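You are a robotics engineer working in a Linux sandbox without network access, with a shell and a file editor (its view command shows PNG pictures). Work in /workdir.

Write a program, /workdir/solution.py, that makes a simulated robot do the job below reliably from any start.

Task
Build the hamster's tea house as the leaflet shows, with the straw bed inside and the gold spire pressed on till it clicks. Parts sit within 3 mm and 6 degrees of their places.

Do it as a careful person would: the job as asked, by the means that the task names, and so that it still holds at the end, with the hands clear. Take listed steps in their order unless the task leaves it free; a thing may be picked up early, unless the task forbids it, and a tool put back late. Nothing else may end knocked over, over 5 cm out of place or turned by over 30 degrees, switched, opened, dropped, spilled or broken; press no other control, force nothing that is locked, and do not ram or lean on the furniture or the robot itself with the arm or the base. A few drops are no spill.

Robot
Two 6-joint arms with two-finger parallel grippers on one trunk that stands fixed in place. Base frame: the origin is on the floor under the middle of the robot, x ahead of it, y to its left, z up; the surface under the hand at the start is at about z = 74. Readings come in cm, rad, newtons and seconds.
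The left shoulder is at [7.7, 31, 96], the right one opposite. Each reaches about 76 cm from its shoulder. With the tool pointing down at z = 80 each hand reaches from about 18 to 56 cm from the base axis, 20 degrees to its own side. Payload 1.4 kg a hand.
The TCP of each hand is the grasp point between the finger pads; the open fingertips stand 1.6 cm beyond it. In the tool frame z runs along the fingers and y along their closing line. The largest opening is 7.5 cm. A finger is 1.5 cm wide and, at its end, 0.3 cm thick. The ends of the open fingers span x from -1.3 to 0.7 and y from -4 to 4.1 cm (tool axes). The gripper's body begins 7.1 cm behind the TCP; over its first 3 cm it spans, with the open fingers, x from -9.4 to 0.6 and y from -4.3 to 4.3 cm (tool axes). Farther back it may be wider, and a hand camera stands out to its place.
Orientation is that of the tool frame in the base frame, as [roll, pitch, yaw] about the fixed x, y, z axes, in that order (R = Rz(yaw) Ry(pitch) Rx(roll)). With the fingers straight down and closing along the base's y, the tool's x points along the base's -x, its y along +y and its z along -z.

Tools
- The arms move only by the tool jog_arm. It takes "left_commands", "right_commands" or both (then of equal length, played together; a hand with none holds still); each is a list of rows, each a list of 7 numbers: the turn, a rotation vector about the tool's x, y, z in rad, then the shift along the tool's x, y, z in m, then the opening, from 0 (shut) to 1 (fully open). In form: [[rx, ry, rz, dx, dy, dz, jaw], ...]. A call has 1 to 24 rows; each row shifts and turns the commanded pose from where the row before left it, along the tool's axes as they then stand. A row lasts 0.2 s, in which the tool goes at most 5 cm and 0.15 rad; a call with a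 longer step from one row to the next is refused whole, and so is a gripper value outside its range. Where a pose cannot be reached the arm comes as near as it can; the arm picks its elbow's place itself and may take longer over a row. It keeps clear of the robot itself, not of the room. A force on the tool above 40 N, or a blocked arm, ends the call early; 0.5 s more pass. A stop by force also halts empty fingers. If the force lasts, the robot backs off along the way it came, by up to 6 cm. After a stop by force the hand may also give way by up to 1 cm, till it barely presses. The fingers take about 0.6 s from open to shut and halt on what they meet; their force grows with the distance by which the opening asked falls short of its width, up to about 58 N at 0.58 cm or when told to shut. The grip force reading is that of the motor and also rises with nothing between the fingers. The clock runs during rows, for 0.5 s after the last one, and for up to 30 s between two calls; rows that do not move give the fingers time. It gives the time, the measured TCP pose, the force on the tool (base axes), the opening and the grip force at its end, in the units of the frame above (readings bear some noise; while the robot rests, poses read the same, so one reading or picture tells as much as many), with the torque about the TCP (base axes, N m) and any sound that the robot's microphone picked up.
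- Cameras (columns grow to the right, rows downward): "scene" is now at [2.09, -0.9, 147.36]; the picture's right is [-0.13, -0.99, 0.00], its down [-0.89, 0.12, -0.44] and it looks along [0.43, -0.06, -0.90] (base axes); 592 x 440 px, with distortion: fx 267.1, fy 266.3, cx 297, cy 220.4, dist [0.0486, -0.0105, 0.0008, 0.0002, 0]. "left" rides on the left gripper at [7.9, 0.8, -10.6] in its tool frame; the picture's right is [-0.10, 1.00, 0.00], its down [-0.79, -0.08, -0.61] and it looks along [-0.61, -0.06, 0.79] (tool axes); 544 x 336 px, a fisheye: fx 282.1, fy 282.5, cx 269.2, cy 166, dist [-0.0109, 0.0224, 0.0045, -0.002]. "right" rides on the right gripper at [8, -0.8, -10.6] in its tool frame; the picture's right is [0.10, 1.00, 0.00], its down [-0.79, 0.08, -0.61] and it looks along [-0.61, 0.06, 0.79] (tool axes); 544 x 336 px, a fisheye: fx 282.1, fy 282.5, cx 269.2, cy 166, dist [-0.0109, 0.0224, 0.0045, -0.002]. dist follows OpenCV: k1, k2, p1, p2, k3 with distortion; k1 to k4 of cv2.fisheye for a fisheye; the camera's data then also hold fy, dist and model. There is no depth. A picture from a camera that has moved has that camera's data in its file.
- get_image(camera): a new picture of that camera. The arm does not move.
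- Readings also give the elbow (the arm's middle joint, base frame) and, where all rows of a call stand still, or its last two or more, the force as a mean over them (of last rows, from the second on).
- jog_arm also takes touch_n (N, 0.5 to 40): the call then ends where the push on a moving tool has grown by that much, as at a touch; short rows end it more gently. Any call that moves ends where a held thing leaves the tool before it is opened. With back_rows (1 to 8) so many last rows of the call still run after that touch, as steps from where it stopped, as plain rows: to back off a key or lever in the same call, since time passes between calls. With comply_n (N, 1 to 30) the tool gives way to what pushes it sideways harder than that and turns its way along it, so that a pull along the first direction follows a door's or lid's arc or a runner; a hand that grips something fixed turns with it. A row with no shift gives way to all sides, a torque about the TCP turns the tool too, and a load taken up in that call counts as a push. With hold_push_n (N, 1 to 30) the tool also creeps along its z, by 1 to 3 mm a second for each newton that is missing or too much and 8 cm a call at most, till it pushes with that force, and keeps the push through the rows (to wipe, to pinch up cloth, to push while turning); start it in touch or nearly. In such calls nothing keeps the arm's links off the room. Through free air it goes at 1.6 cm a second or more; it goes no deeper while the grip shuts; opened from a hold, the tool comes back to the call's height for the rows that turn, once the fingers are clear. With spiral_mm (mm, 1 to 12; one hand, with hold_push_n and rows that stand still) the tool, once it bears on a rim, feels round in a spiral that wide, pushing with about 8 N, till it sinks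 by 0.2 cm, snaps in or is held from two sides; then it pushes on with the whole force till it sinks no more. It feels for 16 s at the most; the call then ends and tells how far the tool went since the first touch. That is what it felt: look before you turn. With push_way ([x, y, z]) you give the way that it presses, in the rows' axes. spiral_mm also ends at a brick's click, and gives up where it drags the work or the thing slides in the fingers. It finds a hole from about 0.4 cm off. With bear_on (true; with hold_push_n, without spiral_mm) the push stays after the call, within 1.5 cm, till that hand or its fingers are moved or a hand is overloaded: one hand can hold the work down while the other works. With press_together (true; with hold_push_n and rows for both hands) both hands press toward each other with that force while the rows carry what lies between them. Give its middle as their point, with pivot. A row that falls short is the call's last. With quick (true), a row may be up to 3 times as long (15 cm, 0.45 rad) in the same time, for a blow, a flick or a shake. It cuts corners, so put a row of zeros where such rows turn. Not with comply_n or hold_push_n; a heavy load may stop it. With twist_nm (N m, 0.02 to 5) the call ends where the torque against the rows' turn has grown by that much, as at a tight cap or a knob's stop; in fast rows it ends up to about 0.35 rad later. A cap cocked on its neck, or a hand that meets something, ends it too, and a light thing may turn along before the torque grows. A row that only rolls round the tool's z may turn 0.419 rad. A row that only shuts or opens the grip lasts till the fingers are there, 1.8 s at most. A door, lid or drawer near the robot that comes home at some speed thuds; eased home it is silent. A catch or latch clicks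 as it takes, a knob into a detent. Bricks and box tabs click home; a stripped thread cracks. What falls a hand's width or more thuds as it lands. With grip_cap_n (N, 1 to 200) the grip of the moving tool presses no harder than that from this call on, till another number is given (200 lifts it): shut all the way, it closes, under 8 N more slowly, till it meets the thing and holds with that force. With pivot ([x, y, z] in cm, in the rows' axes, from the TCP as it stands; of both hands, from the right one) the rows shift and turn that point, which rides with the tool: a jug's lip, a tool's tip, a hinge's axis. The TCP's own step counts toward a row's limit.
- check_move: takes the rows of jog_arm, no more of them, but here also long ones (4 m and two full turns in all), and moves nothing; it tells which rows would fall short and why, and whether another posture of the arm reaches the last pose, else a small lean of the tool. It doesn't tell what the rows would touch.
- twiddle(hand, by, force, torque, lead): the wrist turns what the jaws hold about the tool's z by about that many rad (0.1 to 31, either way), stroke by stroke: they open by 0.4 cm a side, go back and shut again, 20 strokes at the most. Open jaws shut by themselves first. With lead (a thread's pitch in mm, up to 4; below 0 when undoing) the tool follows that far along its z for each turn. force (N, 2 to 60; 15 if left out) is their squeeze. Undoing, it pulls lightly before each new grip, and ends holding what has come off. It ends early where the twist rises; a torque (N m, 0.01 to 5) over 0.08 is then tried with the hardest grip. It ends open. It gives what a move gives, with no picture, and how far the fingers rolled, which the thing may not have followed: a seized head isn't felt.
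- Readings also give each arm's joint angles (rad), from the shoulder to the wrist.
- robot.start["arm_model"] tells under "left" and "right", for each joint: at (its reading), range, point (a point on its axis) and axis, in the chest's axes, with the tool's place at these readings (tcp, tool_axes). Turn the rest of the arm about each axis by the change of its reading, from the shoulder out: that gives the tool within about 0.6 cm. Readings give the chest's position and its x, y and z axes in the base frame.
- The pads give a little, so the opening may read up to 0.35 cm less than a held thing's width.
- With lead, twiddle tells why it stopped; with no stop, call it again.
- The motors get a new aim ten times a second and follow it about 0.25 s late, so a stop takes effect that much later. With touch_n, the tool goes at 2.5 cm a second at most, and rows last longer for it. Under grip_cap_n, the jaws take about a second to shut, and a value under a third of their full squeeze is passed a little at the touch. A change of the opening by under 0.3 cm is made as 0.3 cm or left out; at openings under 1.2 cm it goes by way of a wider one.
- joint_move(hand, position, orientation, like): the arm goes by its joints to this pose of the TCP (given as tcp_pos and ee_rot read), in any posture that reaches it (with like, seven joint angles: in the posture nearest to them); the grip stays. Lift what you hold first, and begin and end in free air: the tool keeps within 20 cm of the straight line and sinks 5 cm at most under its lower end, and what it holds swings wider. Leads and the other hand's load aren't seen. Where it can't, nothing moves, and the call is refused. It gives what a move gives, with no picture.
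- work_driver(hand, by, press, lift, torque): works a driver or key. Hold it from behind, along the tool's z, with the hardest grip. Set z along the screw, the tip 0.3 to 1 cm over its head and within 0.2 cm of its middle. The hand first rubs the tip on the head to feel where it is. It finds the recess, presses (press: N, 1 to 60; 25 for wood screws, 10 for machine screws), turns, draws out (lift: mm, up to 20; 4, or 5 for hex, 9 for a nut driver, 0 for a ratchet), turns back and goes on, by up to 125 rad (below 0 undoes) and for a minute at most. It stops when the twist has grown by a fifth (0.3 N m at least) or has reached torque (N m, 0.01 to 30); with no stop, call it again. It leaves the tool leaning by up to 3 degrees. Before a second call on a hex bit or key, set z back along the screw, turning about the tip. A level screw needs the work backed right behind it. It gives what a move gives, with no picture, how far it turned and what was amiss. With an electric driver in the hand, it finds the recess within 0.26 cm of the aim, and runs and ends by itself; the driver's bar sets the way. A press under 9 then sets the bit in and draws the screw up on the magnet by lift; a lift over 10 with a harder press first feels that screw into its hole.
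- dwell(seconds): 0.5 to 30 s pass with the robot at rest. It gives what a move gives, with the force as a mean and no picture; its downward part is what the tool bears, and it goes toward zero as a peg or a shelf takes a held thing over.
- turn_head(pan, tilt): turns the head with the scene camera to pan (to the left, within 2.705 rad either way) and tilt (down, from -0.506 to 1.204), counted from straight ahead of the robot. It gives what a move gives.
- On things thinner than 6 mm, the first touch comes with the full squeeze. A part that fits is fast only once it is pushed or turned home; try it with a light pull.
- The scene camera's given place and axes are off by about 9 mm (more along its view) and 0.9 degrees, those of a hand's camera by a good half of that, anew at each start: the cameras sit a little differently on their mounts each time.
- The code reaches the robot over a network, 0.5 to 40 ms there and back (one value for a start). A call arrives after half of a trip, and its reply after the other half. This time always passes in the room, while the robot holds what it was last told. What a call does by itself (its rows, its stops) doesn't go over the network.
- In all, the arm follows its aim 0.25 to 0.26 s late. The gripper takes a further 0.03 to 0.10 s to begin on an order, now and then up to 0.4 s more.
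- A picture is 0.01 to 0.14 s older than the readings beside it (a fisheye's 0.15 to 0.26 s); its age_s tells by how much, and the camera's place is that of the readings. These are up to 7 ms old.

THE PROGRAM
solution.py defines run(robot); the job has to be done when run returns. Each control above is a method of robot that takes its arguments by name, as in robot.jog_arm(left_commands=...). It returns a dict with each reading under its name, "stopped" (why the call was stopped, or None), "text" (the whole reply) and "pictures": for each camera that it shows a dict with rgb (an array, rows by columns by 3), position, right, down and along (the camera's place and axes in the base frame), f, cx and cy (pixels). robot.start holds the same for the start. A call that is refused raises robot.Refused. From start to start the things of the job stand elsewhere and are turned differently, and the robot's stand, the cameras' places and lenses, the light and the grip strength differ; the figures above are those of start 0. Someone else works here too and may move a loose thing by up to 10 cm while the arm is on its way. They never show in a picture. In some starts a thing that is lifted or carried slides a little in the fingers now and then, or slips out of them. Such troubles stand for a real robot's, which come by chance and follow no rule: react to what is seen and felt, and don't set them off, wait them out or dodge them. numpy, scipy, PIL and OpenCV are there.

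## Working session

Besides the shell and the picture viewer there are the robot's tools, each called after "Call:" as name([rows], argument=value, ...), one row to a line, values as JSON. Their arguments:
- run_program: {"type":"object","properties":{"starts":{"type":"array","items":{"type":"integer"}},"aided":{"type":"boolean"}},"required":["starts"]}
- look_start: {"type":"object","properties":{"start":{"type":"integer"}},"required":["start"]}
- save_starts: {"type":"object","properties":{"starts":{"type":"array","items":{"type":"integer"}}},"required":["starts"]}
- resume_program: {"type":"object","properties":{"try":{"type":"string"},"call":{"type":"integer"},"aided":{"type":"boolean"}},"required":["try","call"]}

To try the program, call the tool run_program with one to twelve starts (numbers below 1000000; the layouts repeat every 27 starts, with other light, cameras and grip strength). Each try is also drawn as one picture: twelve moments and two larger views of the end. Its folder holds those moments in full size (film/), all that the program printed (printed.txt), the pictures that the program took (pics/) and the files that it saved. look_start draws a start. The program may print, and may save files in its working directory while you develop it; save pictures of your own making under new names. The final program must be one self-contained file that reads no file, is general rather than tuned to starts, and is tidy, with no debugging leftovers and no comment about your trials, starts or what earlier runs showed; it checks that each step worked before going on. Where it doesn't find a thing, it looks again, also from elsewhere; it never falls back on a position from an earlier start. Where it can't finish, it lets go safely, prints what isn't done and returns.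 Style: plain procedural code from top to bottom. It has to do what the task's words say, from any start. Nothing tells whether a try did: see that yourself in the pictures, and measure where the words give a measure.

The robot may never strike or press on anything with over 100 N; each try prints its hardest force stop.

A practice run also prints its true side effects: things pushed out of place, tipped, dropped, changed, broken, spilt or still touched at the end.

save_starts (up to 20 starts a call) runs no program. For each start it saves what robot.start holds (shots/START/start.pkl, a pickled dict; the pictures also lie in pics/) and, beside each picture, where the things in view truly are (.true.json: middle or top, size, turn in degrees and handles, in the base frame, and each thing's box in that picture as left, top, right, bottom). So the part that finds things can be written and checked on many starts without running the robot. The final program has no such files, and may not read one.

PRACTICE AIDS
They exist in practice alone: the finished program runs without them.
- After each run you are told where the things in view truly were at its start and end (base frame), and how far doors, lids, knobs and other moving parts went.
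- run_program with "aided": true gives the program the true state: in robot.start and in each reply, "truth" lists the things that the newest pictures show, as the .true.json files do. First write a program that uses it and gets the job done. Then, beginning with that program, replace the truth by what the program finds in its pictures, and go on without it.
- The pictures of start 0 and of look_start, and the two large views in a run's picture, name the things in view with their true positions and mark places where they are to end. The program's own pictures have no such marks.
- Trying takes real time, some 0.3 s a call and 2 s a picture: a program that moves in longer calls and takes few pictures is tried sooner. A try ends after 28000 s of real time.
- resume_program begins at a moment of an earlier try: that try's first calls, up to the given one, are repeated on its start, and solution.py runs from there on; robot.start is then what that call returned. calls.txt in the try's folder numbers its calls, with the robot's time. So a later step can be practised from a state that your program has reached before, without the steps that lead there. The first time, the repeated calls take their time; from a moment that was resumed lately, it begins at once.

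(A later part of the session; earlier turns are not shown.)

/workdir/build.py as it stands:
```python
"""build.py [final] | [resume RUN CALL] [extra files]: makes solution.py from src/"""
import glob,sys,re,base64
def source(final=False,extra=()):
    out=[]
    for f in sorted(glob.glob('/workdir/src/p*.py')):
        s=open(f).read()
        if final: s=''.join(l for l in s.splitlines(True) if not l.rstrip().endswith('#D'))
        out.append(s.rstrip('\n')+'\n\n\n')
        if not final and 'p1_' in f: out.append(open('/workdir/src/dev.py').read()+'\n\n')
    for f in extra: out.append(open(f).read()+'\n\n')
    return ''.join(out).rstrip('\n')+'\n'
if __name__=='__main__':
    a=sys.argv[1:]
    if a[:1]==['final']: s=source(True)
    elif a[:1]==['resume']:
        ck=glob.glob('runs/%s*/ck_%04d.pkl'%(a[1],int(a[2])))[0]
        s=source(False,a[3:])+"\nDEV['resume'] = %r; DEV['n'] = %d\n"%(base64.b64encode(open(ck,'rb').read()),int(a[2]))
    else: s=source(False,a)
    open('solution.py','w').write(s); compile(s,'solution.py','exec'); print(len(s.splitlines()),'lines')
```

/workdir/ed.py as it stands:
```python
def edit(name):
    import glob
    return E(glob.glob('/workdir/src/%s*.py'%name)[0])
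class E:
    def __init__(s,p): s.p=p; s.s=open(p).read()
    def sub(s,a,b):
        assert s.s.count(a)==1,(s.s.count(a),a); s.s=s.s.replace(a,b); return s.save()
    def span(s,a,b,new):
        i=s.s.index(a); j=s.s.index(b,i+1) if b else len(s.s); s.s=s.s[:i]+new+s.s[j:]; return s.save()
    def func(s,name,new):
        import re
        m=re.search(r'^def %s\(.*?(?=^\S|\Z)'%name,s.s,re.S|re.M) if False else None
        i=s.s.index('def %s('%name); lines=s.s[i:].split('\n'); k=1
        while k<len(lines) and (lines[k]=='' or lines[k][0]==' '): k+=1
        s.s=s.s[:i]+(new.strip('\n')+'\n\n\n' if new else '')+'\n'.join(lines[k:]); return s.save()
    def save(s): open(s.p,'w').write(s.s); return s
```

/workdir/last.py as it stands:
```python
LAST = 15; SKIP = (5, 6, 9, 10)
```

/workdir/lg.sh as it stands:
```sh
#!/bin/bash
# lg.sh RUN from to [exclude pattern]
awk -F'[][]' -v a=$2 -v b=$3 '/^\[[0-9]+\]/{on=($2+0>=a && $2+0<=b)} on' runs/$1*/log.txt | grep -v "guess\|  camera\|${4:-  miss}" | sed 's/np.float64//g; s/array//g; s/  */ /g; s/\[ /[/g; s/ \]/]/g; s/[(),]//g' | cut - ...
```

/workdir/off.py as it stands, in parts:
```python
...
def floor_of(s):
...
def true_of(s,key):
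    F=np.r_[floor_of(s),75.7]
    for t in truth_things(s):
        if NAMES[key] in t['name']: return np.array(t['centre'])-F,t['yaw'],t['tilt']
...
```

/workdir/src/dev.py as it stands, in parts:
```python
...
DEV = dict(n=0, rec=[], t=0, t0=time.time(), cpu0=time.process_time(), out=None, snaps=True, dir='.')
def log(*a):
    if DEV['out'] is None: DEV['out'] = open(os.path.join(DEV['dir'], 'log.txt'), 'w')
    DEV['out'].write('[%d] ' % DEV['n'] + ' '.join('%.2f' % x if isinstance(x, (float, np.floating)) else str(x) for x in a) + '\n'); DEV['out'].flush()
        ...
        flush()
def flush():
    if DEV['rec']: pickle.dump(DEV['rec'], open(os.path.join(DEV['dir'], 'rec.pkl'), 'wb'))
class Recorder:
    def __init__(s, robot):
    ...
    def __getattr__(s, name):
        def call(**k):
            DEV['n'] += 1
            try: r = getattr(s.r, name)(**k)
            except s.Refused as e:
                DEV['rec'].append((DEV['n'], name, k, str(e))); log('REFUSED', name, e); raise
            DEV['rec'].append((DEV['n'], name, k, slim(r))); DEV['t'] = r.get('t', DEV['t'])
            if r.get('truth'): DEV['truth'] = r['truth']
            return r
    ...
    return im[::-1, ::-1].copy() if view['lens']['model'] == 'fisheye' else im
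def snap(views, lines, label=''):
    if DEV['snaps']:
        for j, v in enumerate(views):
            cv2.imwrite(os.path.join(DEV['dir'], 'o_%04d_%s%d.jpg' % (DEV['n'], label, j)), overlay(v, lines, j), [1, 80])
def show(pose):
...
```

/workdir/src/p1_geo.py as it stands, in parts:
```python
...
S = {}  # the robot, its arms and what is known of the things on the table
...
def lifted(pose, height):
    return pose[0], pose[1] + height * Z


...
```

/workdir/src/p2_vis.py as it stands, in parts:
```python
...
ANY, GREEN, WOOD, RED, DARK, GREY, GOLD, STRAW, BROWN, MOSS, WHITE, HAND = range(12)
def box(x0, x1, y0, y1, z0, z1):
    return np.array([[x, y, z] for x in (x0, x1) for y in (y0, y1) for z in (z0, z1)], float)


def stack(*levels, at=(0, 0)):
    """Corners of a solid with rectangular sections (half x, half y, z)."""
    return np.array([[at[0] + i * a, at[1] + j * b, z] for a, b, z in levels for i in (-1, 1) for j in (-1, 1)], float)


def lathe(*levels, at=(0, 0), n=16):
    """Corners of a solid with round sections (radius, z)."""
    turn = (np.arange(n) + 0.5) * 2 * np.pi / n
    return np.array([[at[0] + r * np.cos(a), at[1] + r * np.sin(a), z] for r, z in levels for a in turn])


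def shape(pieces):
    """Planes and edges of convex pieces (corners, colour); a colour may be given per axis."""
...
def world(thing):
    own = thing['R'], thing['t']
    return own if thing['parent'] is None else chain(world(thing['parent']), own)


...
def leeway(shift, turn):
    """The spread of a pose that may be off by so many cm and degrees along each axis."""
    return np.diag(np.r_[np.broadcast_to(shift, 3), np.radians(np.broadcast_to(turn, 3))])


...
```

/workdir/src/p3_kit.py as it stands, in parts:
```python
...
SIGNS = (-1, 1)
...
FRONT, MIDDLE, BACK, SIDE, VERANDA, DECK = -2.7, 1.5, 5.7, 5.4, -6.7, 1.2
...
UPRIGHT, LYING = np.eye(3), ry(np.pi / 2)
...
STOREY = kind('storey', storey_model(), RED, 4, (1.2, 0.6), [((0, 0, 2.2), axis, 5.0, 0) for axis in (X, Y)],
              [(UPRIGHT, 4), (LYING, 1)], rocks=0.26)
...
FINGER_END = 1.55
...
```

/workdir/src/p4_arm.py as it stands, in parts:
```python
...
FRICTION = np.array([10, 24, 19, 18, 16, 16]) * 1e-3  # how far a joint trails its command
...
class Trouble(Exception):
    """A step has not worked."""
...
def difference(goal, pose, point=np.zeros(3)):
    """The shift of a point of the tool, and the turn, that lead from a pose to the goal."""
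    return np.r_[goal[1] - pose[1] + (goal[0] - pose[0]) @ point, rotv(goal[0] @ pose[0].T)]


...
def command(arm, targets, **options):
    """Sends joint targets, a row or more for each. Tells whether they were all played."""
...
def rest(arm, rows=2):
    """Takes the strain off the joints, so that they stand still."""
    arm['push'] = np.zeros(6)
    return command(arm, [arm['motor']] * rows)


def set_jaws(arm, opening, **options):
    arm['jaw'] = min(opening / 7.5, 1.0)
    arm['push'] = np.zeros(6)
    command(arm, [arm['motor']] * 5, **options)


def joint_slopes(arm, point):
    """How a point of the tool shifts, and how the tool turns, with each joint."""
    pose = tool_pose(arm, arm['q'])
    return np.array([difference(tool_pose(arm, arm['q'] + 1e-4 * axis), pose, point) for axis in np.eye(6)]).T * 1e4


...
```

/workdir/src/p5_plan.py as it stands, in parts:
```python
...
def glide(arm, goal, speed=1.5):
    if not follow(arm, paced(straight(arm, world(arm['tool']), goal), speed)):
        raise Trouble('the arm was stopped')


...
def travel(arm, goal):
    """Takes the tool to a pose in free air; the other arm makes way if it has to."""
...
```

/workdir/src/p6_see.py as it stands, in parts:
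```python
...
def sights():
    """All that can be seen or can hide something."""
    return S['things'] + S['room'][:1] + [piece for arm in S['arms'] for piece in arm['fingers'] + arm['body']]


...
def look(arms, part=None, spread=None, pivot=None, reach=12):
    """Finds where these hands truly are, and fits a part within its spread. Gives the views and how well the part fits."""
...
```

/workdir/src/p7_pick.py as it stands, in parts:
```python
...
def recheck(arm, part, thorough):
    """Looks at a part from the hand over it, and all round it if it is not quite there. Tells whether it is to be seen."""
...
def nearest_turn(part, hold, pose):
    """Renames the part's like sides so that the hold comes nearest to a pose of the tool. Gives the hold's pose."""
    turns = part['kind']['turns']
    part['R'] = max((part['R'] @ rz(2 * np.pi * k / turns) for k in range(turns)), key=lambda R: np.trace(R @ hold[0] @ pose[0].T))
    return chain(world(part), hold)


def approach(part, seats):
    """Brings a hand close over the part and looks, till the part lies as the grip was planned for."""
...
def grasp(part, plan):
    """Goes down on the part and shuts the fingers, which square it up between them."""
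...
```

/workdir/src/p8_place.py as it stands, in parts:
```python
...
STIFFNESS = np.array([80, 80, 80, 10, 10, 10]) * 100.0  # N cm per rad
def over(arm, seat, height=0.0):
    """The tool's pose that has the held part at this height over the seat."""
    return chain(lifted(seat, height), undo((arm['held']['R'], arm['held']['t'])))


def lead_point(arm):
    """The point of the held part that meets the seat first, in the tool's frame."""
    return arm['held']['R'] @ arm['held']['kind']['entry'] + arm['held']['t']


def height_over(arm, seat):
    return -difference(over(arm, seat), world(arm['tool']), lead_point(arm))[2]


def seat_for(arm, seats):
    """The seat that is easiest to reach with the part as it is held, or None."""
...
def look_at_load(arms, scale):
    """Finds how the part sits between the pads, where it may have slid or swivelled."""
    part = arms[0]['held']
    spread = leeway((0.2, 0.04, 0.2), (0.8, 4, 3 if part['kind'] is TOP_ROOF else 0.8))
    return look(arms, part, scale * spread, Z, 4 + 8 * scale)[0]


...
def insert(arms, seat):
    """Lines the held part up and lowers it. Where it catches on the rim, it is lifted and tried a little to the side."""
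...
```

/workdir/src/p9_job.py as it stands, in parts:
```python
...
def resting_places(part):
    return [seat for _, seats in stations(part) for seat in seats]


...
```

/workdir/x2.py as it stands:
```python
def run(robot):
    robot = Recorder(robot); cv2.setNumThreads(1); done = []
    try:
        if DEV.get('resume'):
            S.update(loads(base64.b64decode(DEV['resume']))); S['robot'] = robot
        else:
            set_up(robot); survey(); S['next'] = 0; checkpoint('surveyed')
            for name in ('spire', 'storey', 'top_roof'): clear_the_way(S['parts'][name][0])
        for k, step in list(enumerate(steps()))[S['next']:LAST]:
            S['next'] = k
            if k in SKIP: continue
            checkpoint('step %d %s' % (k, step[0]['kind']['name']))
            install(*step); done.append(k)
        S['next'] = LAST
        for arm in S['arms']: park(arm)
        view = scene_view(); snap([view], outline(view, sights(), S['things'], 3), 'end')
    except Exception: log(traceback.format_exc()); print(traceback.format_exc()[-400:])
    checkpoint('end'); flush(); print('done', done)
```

```bash
cd /workdir && ./lg.sh 016_start4 1136 1152 "  miss\|widen\|follow" 150; ./lg.sh 016_start4 1345 1355 "  miss\|widen\|follow" 330 | grep "STOP\|press"; python3 - <<'EOF'
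import pickle
rec=pickle.load(open('runs/016_start4/rec.pkl','rb'))
for n,name,k,r in rec:
    if n in (1145,1150): print(n,k,'\n',r['text'])
EOF
grep -c "watch None" runs/016*/log.txt; grep -h "watch None\|=====" runs/016_start[34]/log.txt | cut -c1-40 | grep -B1 None | head -30 | tr '\n' '|'
```

```text
[1136] lower 0.15 [-0.07 -0.13 -0.15 -1.31 -0.01 -0.35] F [1.3 -0.5 1.7]
[1137] lower 0.15 [-0.1 -0.1 -0.15 -1.23 0.07 -0.35] F [2.7 -2.2 2.4]
[1138] lower 0.15 [-0.07 -0.12 -0.15 -1.28 0.01 -0.35] F [3.7 -2.9 2.4]
[1141] look ['left' 0.78 [-0.03 -0.13 0.06 -0.13 -0.12 -0.2]]
[1141] part spire 0.71 [-0. 0. 0. -0. -0.02 0.] t [1.19 0.9 16.66] r [-3.5 2.1 57.5]
[1141] lowered 0.23 [-0.02 -0.03 -0.23 -1.26 0.06 -0.19]
[1143] press 6 0.06 [-0.01 0.06 -0.06 -0.93 -0.05 -0.22] F [0.2 0.4 8.0]
[1144] press 10 -0.06 [0.04 -0.06 0.06 -1.31 -0.14 -0.21] F [0.7 -1.3 14.2]
[1145] press 14 -0.30 [0.06 -0.11 0.3 -1.5 -0.15 -0.25] F [0.5 -0.8 18.3]
[1146] press 18 -0.44 [0.11 -0.19 0.44 -1.79 -0.21 -0.33] F [1.0 0.3 22.0]
[1147] press 22 -0.72 [0.24 -0.29 0.72 -2.07 -0.38 -0.31] F [0.6 1.1 25.9]
[1148] press 26 -1.16 [0.24 -0.24 1.16 -2.09 -0.44 -0.36] F [2.6 -1.3 29.2]
[1149] press 30 -1.53 [0.31 -0.25 1.53 -2.25 -0.62 -0.47] F [2.3 -2.1 34.6]
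[1150] STOP left stopped in row 3 left hand: the arm was blocked hand on something outside; the commanded pose is now the measured one []
[1151] press 34 -0.55 [0.04 -0.46 0.55 -2.89 0.87 -0.46] F [0.0 -0.2 1.3]
[1346] press 6 0.42 [0.09 -0.06 -0.42 0.18 -0.66 -0.19] F [-0.6 1.9 9.3]
[1347] press 10 0.32 [0.1 -0.01 -0.32 0.28 -0.76 -0.21] F [-0.3 0.7 14.7]
[1348] press 14 0.21 [0.11 -0.01 -0.21 0.25 -0.83 -0.27] F [1.1 0.2 17.9]
[1349] press 18 0.05 [0.2 0.01 -0.05 0.2 -0.93 -0.17] F [1.3 -1.4 21.8]
[1350] press 22 -0.13 [0.3 -0.02 0.13 -0.04 -1.3 0.02] F [1.7 -0.2 25.8]
[1351] press 26 -0.49 [0.33 0.01 0.49 -0.33 -1.84 0.24] F [3.2 -2.8 29.9]
[1352] press 30 -0.70 [0.33 0.05 0.7 -0.5 -2.28 0.62] F [2.3 -0.9 34.0]
[1353] press 34 -0.85 [0.28 0.1 0.85 -0.72 -2.64 1.37] F [4.9 -1.2 38.0]
[1354] STOP left stopped in row 3 left hand: the force on the tool passed its limit at 41 N the readings are from after the stop; the commanded pose is now the measured one []
[1355] press 38 0.24 [-0.08 -0.13 -0.24 -1.83 -1.38 2.2] F [0.4 -0.4 1.2]
1145 {'left_commands': [[0.03308209104089751, -0.03940477569322744, 0.0068744624544155785, -0.012413862245551023, -0.005516737579301142, 0.011851137903297037, 0.0], [0.0, 0.0, 0.0, 0.0, 0.0, 0.0, 0.0], [0.0, 0.0, 0.0, 0.0, 0.0, 0.0, 0.0]]} 
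 t: 1509.8
left_tcp_pos: [42.65, 11.08, 94.3]
left_ee_rot: [3.044, -0.626, 1.085]
left_contact_force: [0.5, -0.8, 18.3]
left_mean force: [1.05, 0.01, 17.61]
left_wrist_torque: [0.0, 0.08, -0.07]
left_finger_gap: 1.38
left_grip_force: 34.7
left_joint angles: [0.801, 0.635, 0.0, 1.365, 1.25, 2.196, -1.253]
left_elbow: [18.3, 17.29, 117.18]
right_tcp_pos: [26.87, -44.59, 98.92]
right_ee_rot: [-3.137, 0.016, -3.142]
right_contact_force: [0.0, -0.3, 0.8]
right_mean force: [-0.57, -0.21, 0.55]
right_wrist_torque: [0.02, -0.01, -0.01]
right_finger_gap: 2.7
right_grip_force: 0.2
right_joint angles: [-0.527, 0.061, 0.0, 1.724, 1.34, 1.567, -0.525]
right_elbow: [9.1, -31.8, 122.41]
left joints allow a turn about the tool's z of: [0.698, -3.491]
chest position: [-0.04, 0.0, 96.02]
chest axes: [[1.0, 0.0, 0.0002], [0.0, 1.0, 0.0001], [-0.0002, -0.0001, 1.0]]
head pan, tilt: [0.0, 1.052]
heard: snap
1150 {'left_commands': [[0.031963041454635605, -0.045024937276592125, -0.0007348824005886358, -0.010991917893725025, -0.004535156254269641, 0.01445477611263817, 0.0], [0.0, 0.0, 0.0, 0.0, 0.0, 0.0, 0.0], [0.0, 0.0, 0.0, 0.0, 0.0, 0.0, 0.0]]} 
 t: 1515.4
left_tcp_pos: [42.69, 11.27, 94.14]
left_ee_rot: [3.03, -0.643, 1.1]
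left_contact_force: [-0.5, 0.0, 3.5]
left_mean force: [1.74, -1.2, 37.76]
left_wrist_torque: [-0.07, 0.04, 0.03]
left_finger_gap: 1.38
left_grip_force: 34.2
left_joint angles: [0.801, 0.635, 0.0, 1.382, 1.232, 2.215, -1.243]
left_elbow: [18.28, 17.3, 117.2]
right_tcp_pos: [26.84, -44.59, 98.91]
right_ee_rot: [-3.138, 0.016, 3.14]
right_contact_force: [0.2, 0.3, -1.1]
right_mean force: [-0.21, -0.24, 0.85]
right_wrist_torque: [0.02, 0.01, -0.01]
right_finger_gap: 2.7
right_grip_force: 0.0
right_joint angles: [-0.527, 0.061, 0.0, 1.724, 1.342, 1.567, -0.525]
right_elbow: [9.1, -31.8, 122.41]
left joints allow a turn about the tool's z of: [0.698, -3.491]
chest position: [-0.02, 0.0, 96.02]
chest axes: [[1.0, -0.0001, 0.0001], [0.0001, 1.0, 0.0], [-0.0001, 0.0, 1.0]]
head pan, tilt: [0.0, 1.052]
stops so far: 1
stopped in row 3 (left hand): the arm was blocked (hand on something outside); the commanded pose is now the measured one
runs/016_start0/log.txt:0
runs/016_start1/log.txt:0
runs/016_start3/log.txt:2
runs/016_start4/log.txt:3
[1410] ===== step 14 spire robot t 1754.|[1461] watch None|[1743] watch None|--|[566] ===== step 11 wide roof robot t 72|[836] watch None|--|[1065] ===== step 14 spire robot t 1350.|[1110] watch None|[1394] watch None|
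```

```bash
cd /workdir && cat > /tmp/e.py <<'EOF'
import sys; sys.path.insert(0,'/workdir')
from ed import edit
e=edit('p3')
e.sub("(5.6, 6.8, 1.2)), GREY)","(5.4, 6.6, 1.2)), GREY)").sub("(2, 2, 2.7), (1.8","(2, 2, 2.6), (1.8")
e.sub("(4.2, 4.2, 1.11), (1.06, 1.06, 2.82))","(4.2, 4.2, 1.1), (1.08, 1.08, 2.8))").sub("lathe((0.9, 2.82), (0.9, 4.2))","lathe((0.92, 2.8), (0.92, 4.2))")
e.sub("(0.75, 1.1), (0.46, 2.05), (0.04, 3.2)","(0.75, 1.15), (0.43, 2.16), (0.03, 3.2)")
e.func('bed_model','''
def bed_model():
    return shape([(box(-1.73, 1.73, -2.8, 2.8, 0.22, 1.2), STRAW), (stack((2, 2.6, 0), (2.2, 2.8, 0.22)), ANY)]
                 + [(box(1.73 * s, 2.22 * s, -2.8, 2.8, 0.22, 1.2), MOSS) for s in SIGNS])
''')
e.sub("""                 [(UPRIGHT, 2)])
STOREY""","""                 [(UPRIGHT, 2)], entry=0.65)
STOREY""")
e.sub("box(-7, MIDDLE + 6.9, -8.1, 8.1, 0, 9.6)","box(-7, MIDDLE + 6.9, -8.1, 8.1, 0, 9)")
e=edit('p4')
e.sub("S['heard'] += reply['text']","S['heard'] += str(reply.get('heard'))")
e.sub("step *= min(1, 0.014 / step.max())","step *= 0.014 / max(step.max(), 0.014)")
e=edit('p5')
e.sub("cost + q ** 2 @ [0, 0, 0, 0, 0.1, 0.05], np.inf)","cost, np.inf)")
e.sub("    return np.where((spare > 0.9)","    cost += q ** 2 @ [0, 0, 0, 0, 0.1, 0.05] + 20 * np.maximum(q[..., 2] - FOLDED, 0)\n    return np.where((spare > 0.9)")
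e.sub("while the cameras look\n","while the cameras look\nFOLDED = 2.28  # with the elbow bent farther than this, the hand may meet its own arm\n")
e.sub("if spare > 1.5 and (other_q","if spare > 1.5 and q[2] < FOLDED and (other_q")
e=edit('p7')
e.span("        for height in (1.0 + FINGER_END, 0):","        part['failures'].pop()",'''        for close in (False, True):
            part['lost'] = not recheck(arm, part, attempt == 0 and not close)
            pose = nearest_turn(part, plan['hold'], planned)
            moved = difference(pose, planned, FINGER_END * Z)
            if part['lost'] or np.linalg.norm(moved[:3]) > 0.7 or np.linalg.norm(moved[3:]) > 0.15:
                break
            if close:
                return plan
            glide(arm, lifted(pose, 1.8), 1.0)
''')
e.sub("    arm['held'], part['fixed'] = part, False\n","    arm['held'], arm['bound'], part['fixed'] = part, plan['seat'], False\n")
e.func('pick','''
def pick(part, seats):
    """Takes a part up. Gives the arm, which is bound for one of the seats or for a place on the way."""
    plan = approach(part, seats)
    grasp(part, plan)
    glide(plan['arm'], lifted(world(plan['arm']['tool']), 3.5), 0.5)
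    return plan['arm']
''')
e=edit('p8')
e.sub("(24, 28, 33, 39), (35, 25, 45, 55),","(24, 28, 33, 39), (35, 25, 45, 55, 15),")
e.sub("    travel(watcher, pose)\n","    travel(watcher, pose)\n    if watcher['gap'] < 6:\n        set_jaws(watcher, 7.5)\n")
e.func('press','''
def press(arm, seat):
    """Pushes the held part straight down, harder and harder. Tells whether it has clicked."""
    for force in range(5, 36, 3):
        if clicked():
            break
        give = -force * joint_slopes(arm, lead_point(arm))[2] / STIFFNESS
        command(arm, [arm['motor'] + give + np.clip(give, -FRICTION, FRICTION)] * 2)
        log('  press', force, height_over(arm, seat), difference(over(arm, seat), world(arm['tool']), lead_point(arm)) * [1, 1, 1, 57, 57, 57], 'F', S['reply'][arm['name'] + '_contact_force'], clicked())  #D
    rest(arm)
    return clicked()
''')
e.sub("def press(arm, seat):",'''def clicked():
    return 'snap' in S['heard'] or 'click' in S['heard']


def press(arm, seat):''')
e.span("    part['R'], part['t'] = home = lifted(seat, -seat[3])",None,'''    if not sits(arms, part, lifted(seat, -seat[3])):
        glide(arm, lifted(world(arm['tool']), 3), 1.5)
        if not sits(arms, part, lifted(seat, -seat[3])):
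            raise Trouble('the %s has not stayed in its place' % part['kind']['name'])
''')
e.sub("def place(arm, seat, base):",'''def sits(arms, part, home):
    """Whether the cameras see a part in its place."""
    part['R'], part['t'] = home
    share = look(arms, part, leeway(0.1, 1.2), home[1])[1]
    miss = difference(home, world(part))
    log('placed', share, miss * [1, 1, 1, 57, 57, 57])  #D
    part['fixed'] = share > 0.2
    return share > 0.2 and np.linalg.norm(miss[:3]) < 0.28 and np.degrees(np.linalg.norm(miss[3:])) < 4


def place(arm, seat, base):''')
e=edit('p9')
e.sub("(MIDDLE, 0, DECK + 7.2), 1.0)","(MIDDLE, 0, DECK + 6.55), 1.0)")
e.span("                arm, seat = pick(part, seats)","            part['failures'] = []",'''                arm = pick(part, seats)
            else:
                look_at_load([arm], 1)
                arm['bound'] = (setbacks % 3 and seat_for(arm, seats)) or seat_for(arm, resting_places(part)) or arm['bound']
            arrived = any(arm['bound'] is seat for seat in seats)
            place(arm, arm['bound'], base if arrived else None)
''')
EOF
python3 /tmp/e.py
python3 - <<'EOF'
import re
s=open('/workdir/src/dev.py').read()
s=s.replace("            DEV['n'] += 1\n","            DEV['n'] += 1\n            if time.time() - DEV['t0'] > DEV.get('limit', 3300): raise TimeoutError('dev limit')\n")
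s=s.replace("""def snap(views, lines, label=''):
    if DEV['snaps']:
""","""def snap(views, lines, label=''):
    if DEV['snaps']:
        DEV.setdefault('looks', []).append((DEV['n'], [world(v) for v in views], [(t['kind']['name'] if 'kind' in t else '', *world(t), t['parent'] is not None) for t in sights()], dict(S['gain'])))
""")
s=s.replace("""def flush():
""","""def flush():
    if DEV.get('looks'): pickle.dump(DEV['looks'], open(os.path.join(DEV['dir'], 'looks.pkl'), 'wb'))
""")
open('/workdir/src/dev.py','w').write(s)
EOF
cat > t14.py <<'EOF'
from lay import *
for s in range(27):
    T=true_of(s,'spire') or (true_of(s+27,'spire') if s+27<40 else None); B=true_of(s,'bed')
    print(s,floor_of(s),T and (T[0].round(1).tolist(),round(T[1]),round(T[2])),' bed',B and (B[0].round(1).tolist(),round(B[1]),round(B[2])))
EOF
python3 t14.py | tr -d ' ' | tr '\n' ' '; echo "LAST = 15; SKIP = ()" > last.py; python3 build.py x2.py last.py
```

```text
0[37.3,-4.0]([14.6,-33.3,0.7],-98,90)bed([-12.4,13.9,0.6],-11,0) 1[42.3,1.0]([-12.5,-30.6,0.7],2,90)bed([-13.6,33.6,0.6],100,0) 2[52.3,6.0]([-11.6,-7.1,0.7],-2,90)bed([-15.6,6.5,0.3],-103,34) 3[47.3,1.0]([2.5,-32.5,0.7],-72,90)bed([-16.2,1.4,0.1],-162,24) 4[42.3,11.0]([10.4,-40.3,-1.1],98,108)bed([-15.8,-3.2,0.2],-4,30) 5[42.3,6.0]([-9.6,-42.0,-1.0],-80,90)bed([-14.9,14.8,0.6],-70,0) 6[37.3,-9.0]([16.5,-24.6,-1.1],-144,108)bed([-15.5,32.3,0.4],127,29) 7[47.3,6.0]([0.1,-37.6,0.7],-23,90)bed([-12.8,2.0,0.6],-126,0) 8[42.3,-4.0]([18.9,-36.0,-1.1],-153,108)bed([4.5,12.8,0.6],95,0) 9[47.3,-9.0]([-13.1,-9.8,0.7],11,90)bed([-13.4,20.0,0.6],124,0) 10[42.3,6.0]([-16.2,-7.6,-1.0],-85,90)bed([-13.8,10.5,0.6],-63,0) 11[47.3,-4.0]([-14.0,-1.2,0.7],0,90)bed([5.9,38.6,0.6],5,0) 12[42.3,-9.0]([-3.3,-12.2,0.7],-18,90)bed([0.1,30.9,0.6],169,0) 13[47.3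,6.0]([15.2,-1.5,0.7],69,90)bed([-9.8,12.5,0.6],-23,0) 14[47.3,11.0]([-7.7,-25.9,0.7],-45,90)bed([-14.1,24.0,0.6],97,0) 15[47.3,-4.0]([-11.5,-25.1,0.7],-54,90)bed([-14.2,12.3,0.6],-166,0) 16[47.3,6.0]([0.1,-38.5,0.7],-105,90)bed([4.7,18.6,0.6],-92,0) 17[47.3,6.0]([-13.7,-2.1,0.7],63,90)bed([5.6,14.3,0.6],175,0) 18[42.3,-4.0]([12.3,-0.7,0.7],19,90)bed([-14.1,-4.0,0.6],-98,0) 19[47.3,-4.0]([-15.8,-5.8,-1.1],-6,108)bed([13.2,-6.0,0.6],-90,0) 20[47.3,-9.0]([7.4,-16.2,0.7],160,90)bed([-13.1,26.8,0.6],-75,0) 21[52.3,6.0]([-5.9,-38.4,0.7],146,90)bed([-13.8,5.0,0.6],153,0) 22[42.3,-4.0]([-14.4,-35.6,0.7],45,90)bed([3.7,40.6,0.0],129,20) 23[47.3,11.0]([-10.7,-3.5,0.7],4,90)bed([-10.7,13.5,0.6],-90,0) 24[37.3,-9.0]([-2.8,-28.1,0.7],-2,90)bed([-14.6,-2.9,0.6],124,0) 25[42.3,11.0]([-6.9,-9.7,0.7],111,90)bed([-13.8,9.9,0.6],51,0) 26[52.3,6.0]([-11.3,-34.4,0.7],-52,90)bed([0.3,37.1,0.6],162,0) 1943 lines
```

```bash
cd /workdir && (nohup python3 t8.py 10 13 21 8 4 20 26 22 24 5 7 16 > /tmp/t8.txt 2>&1 &)
```

```text
(no output)
```

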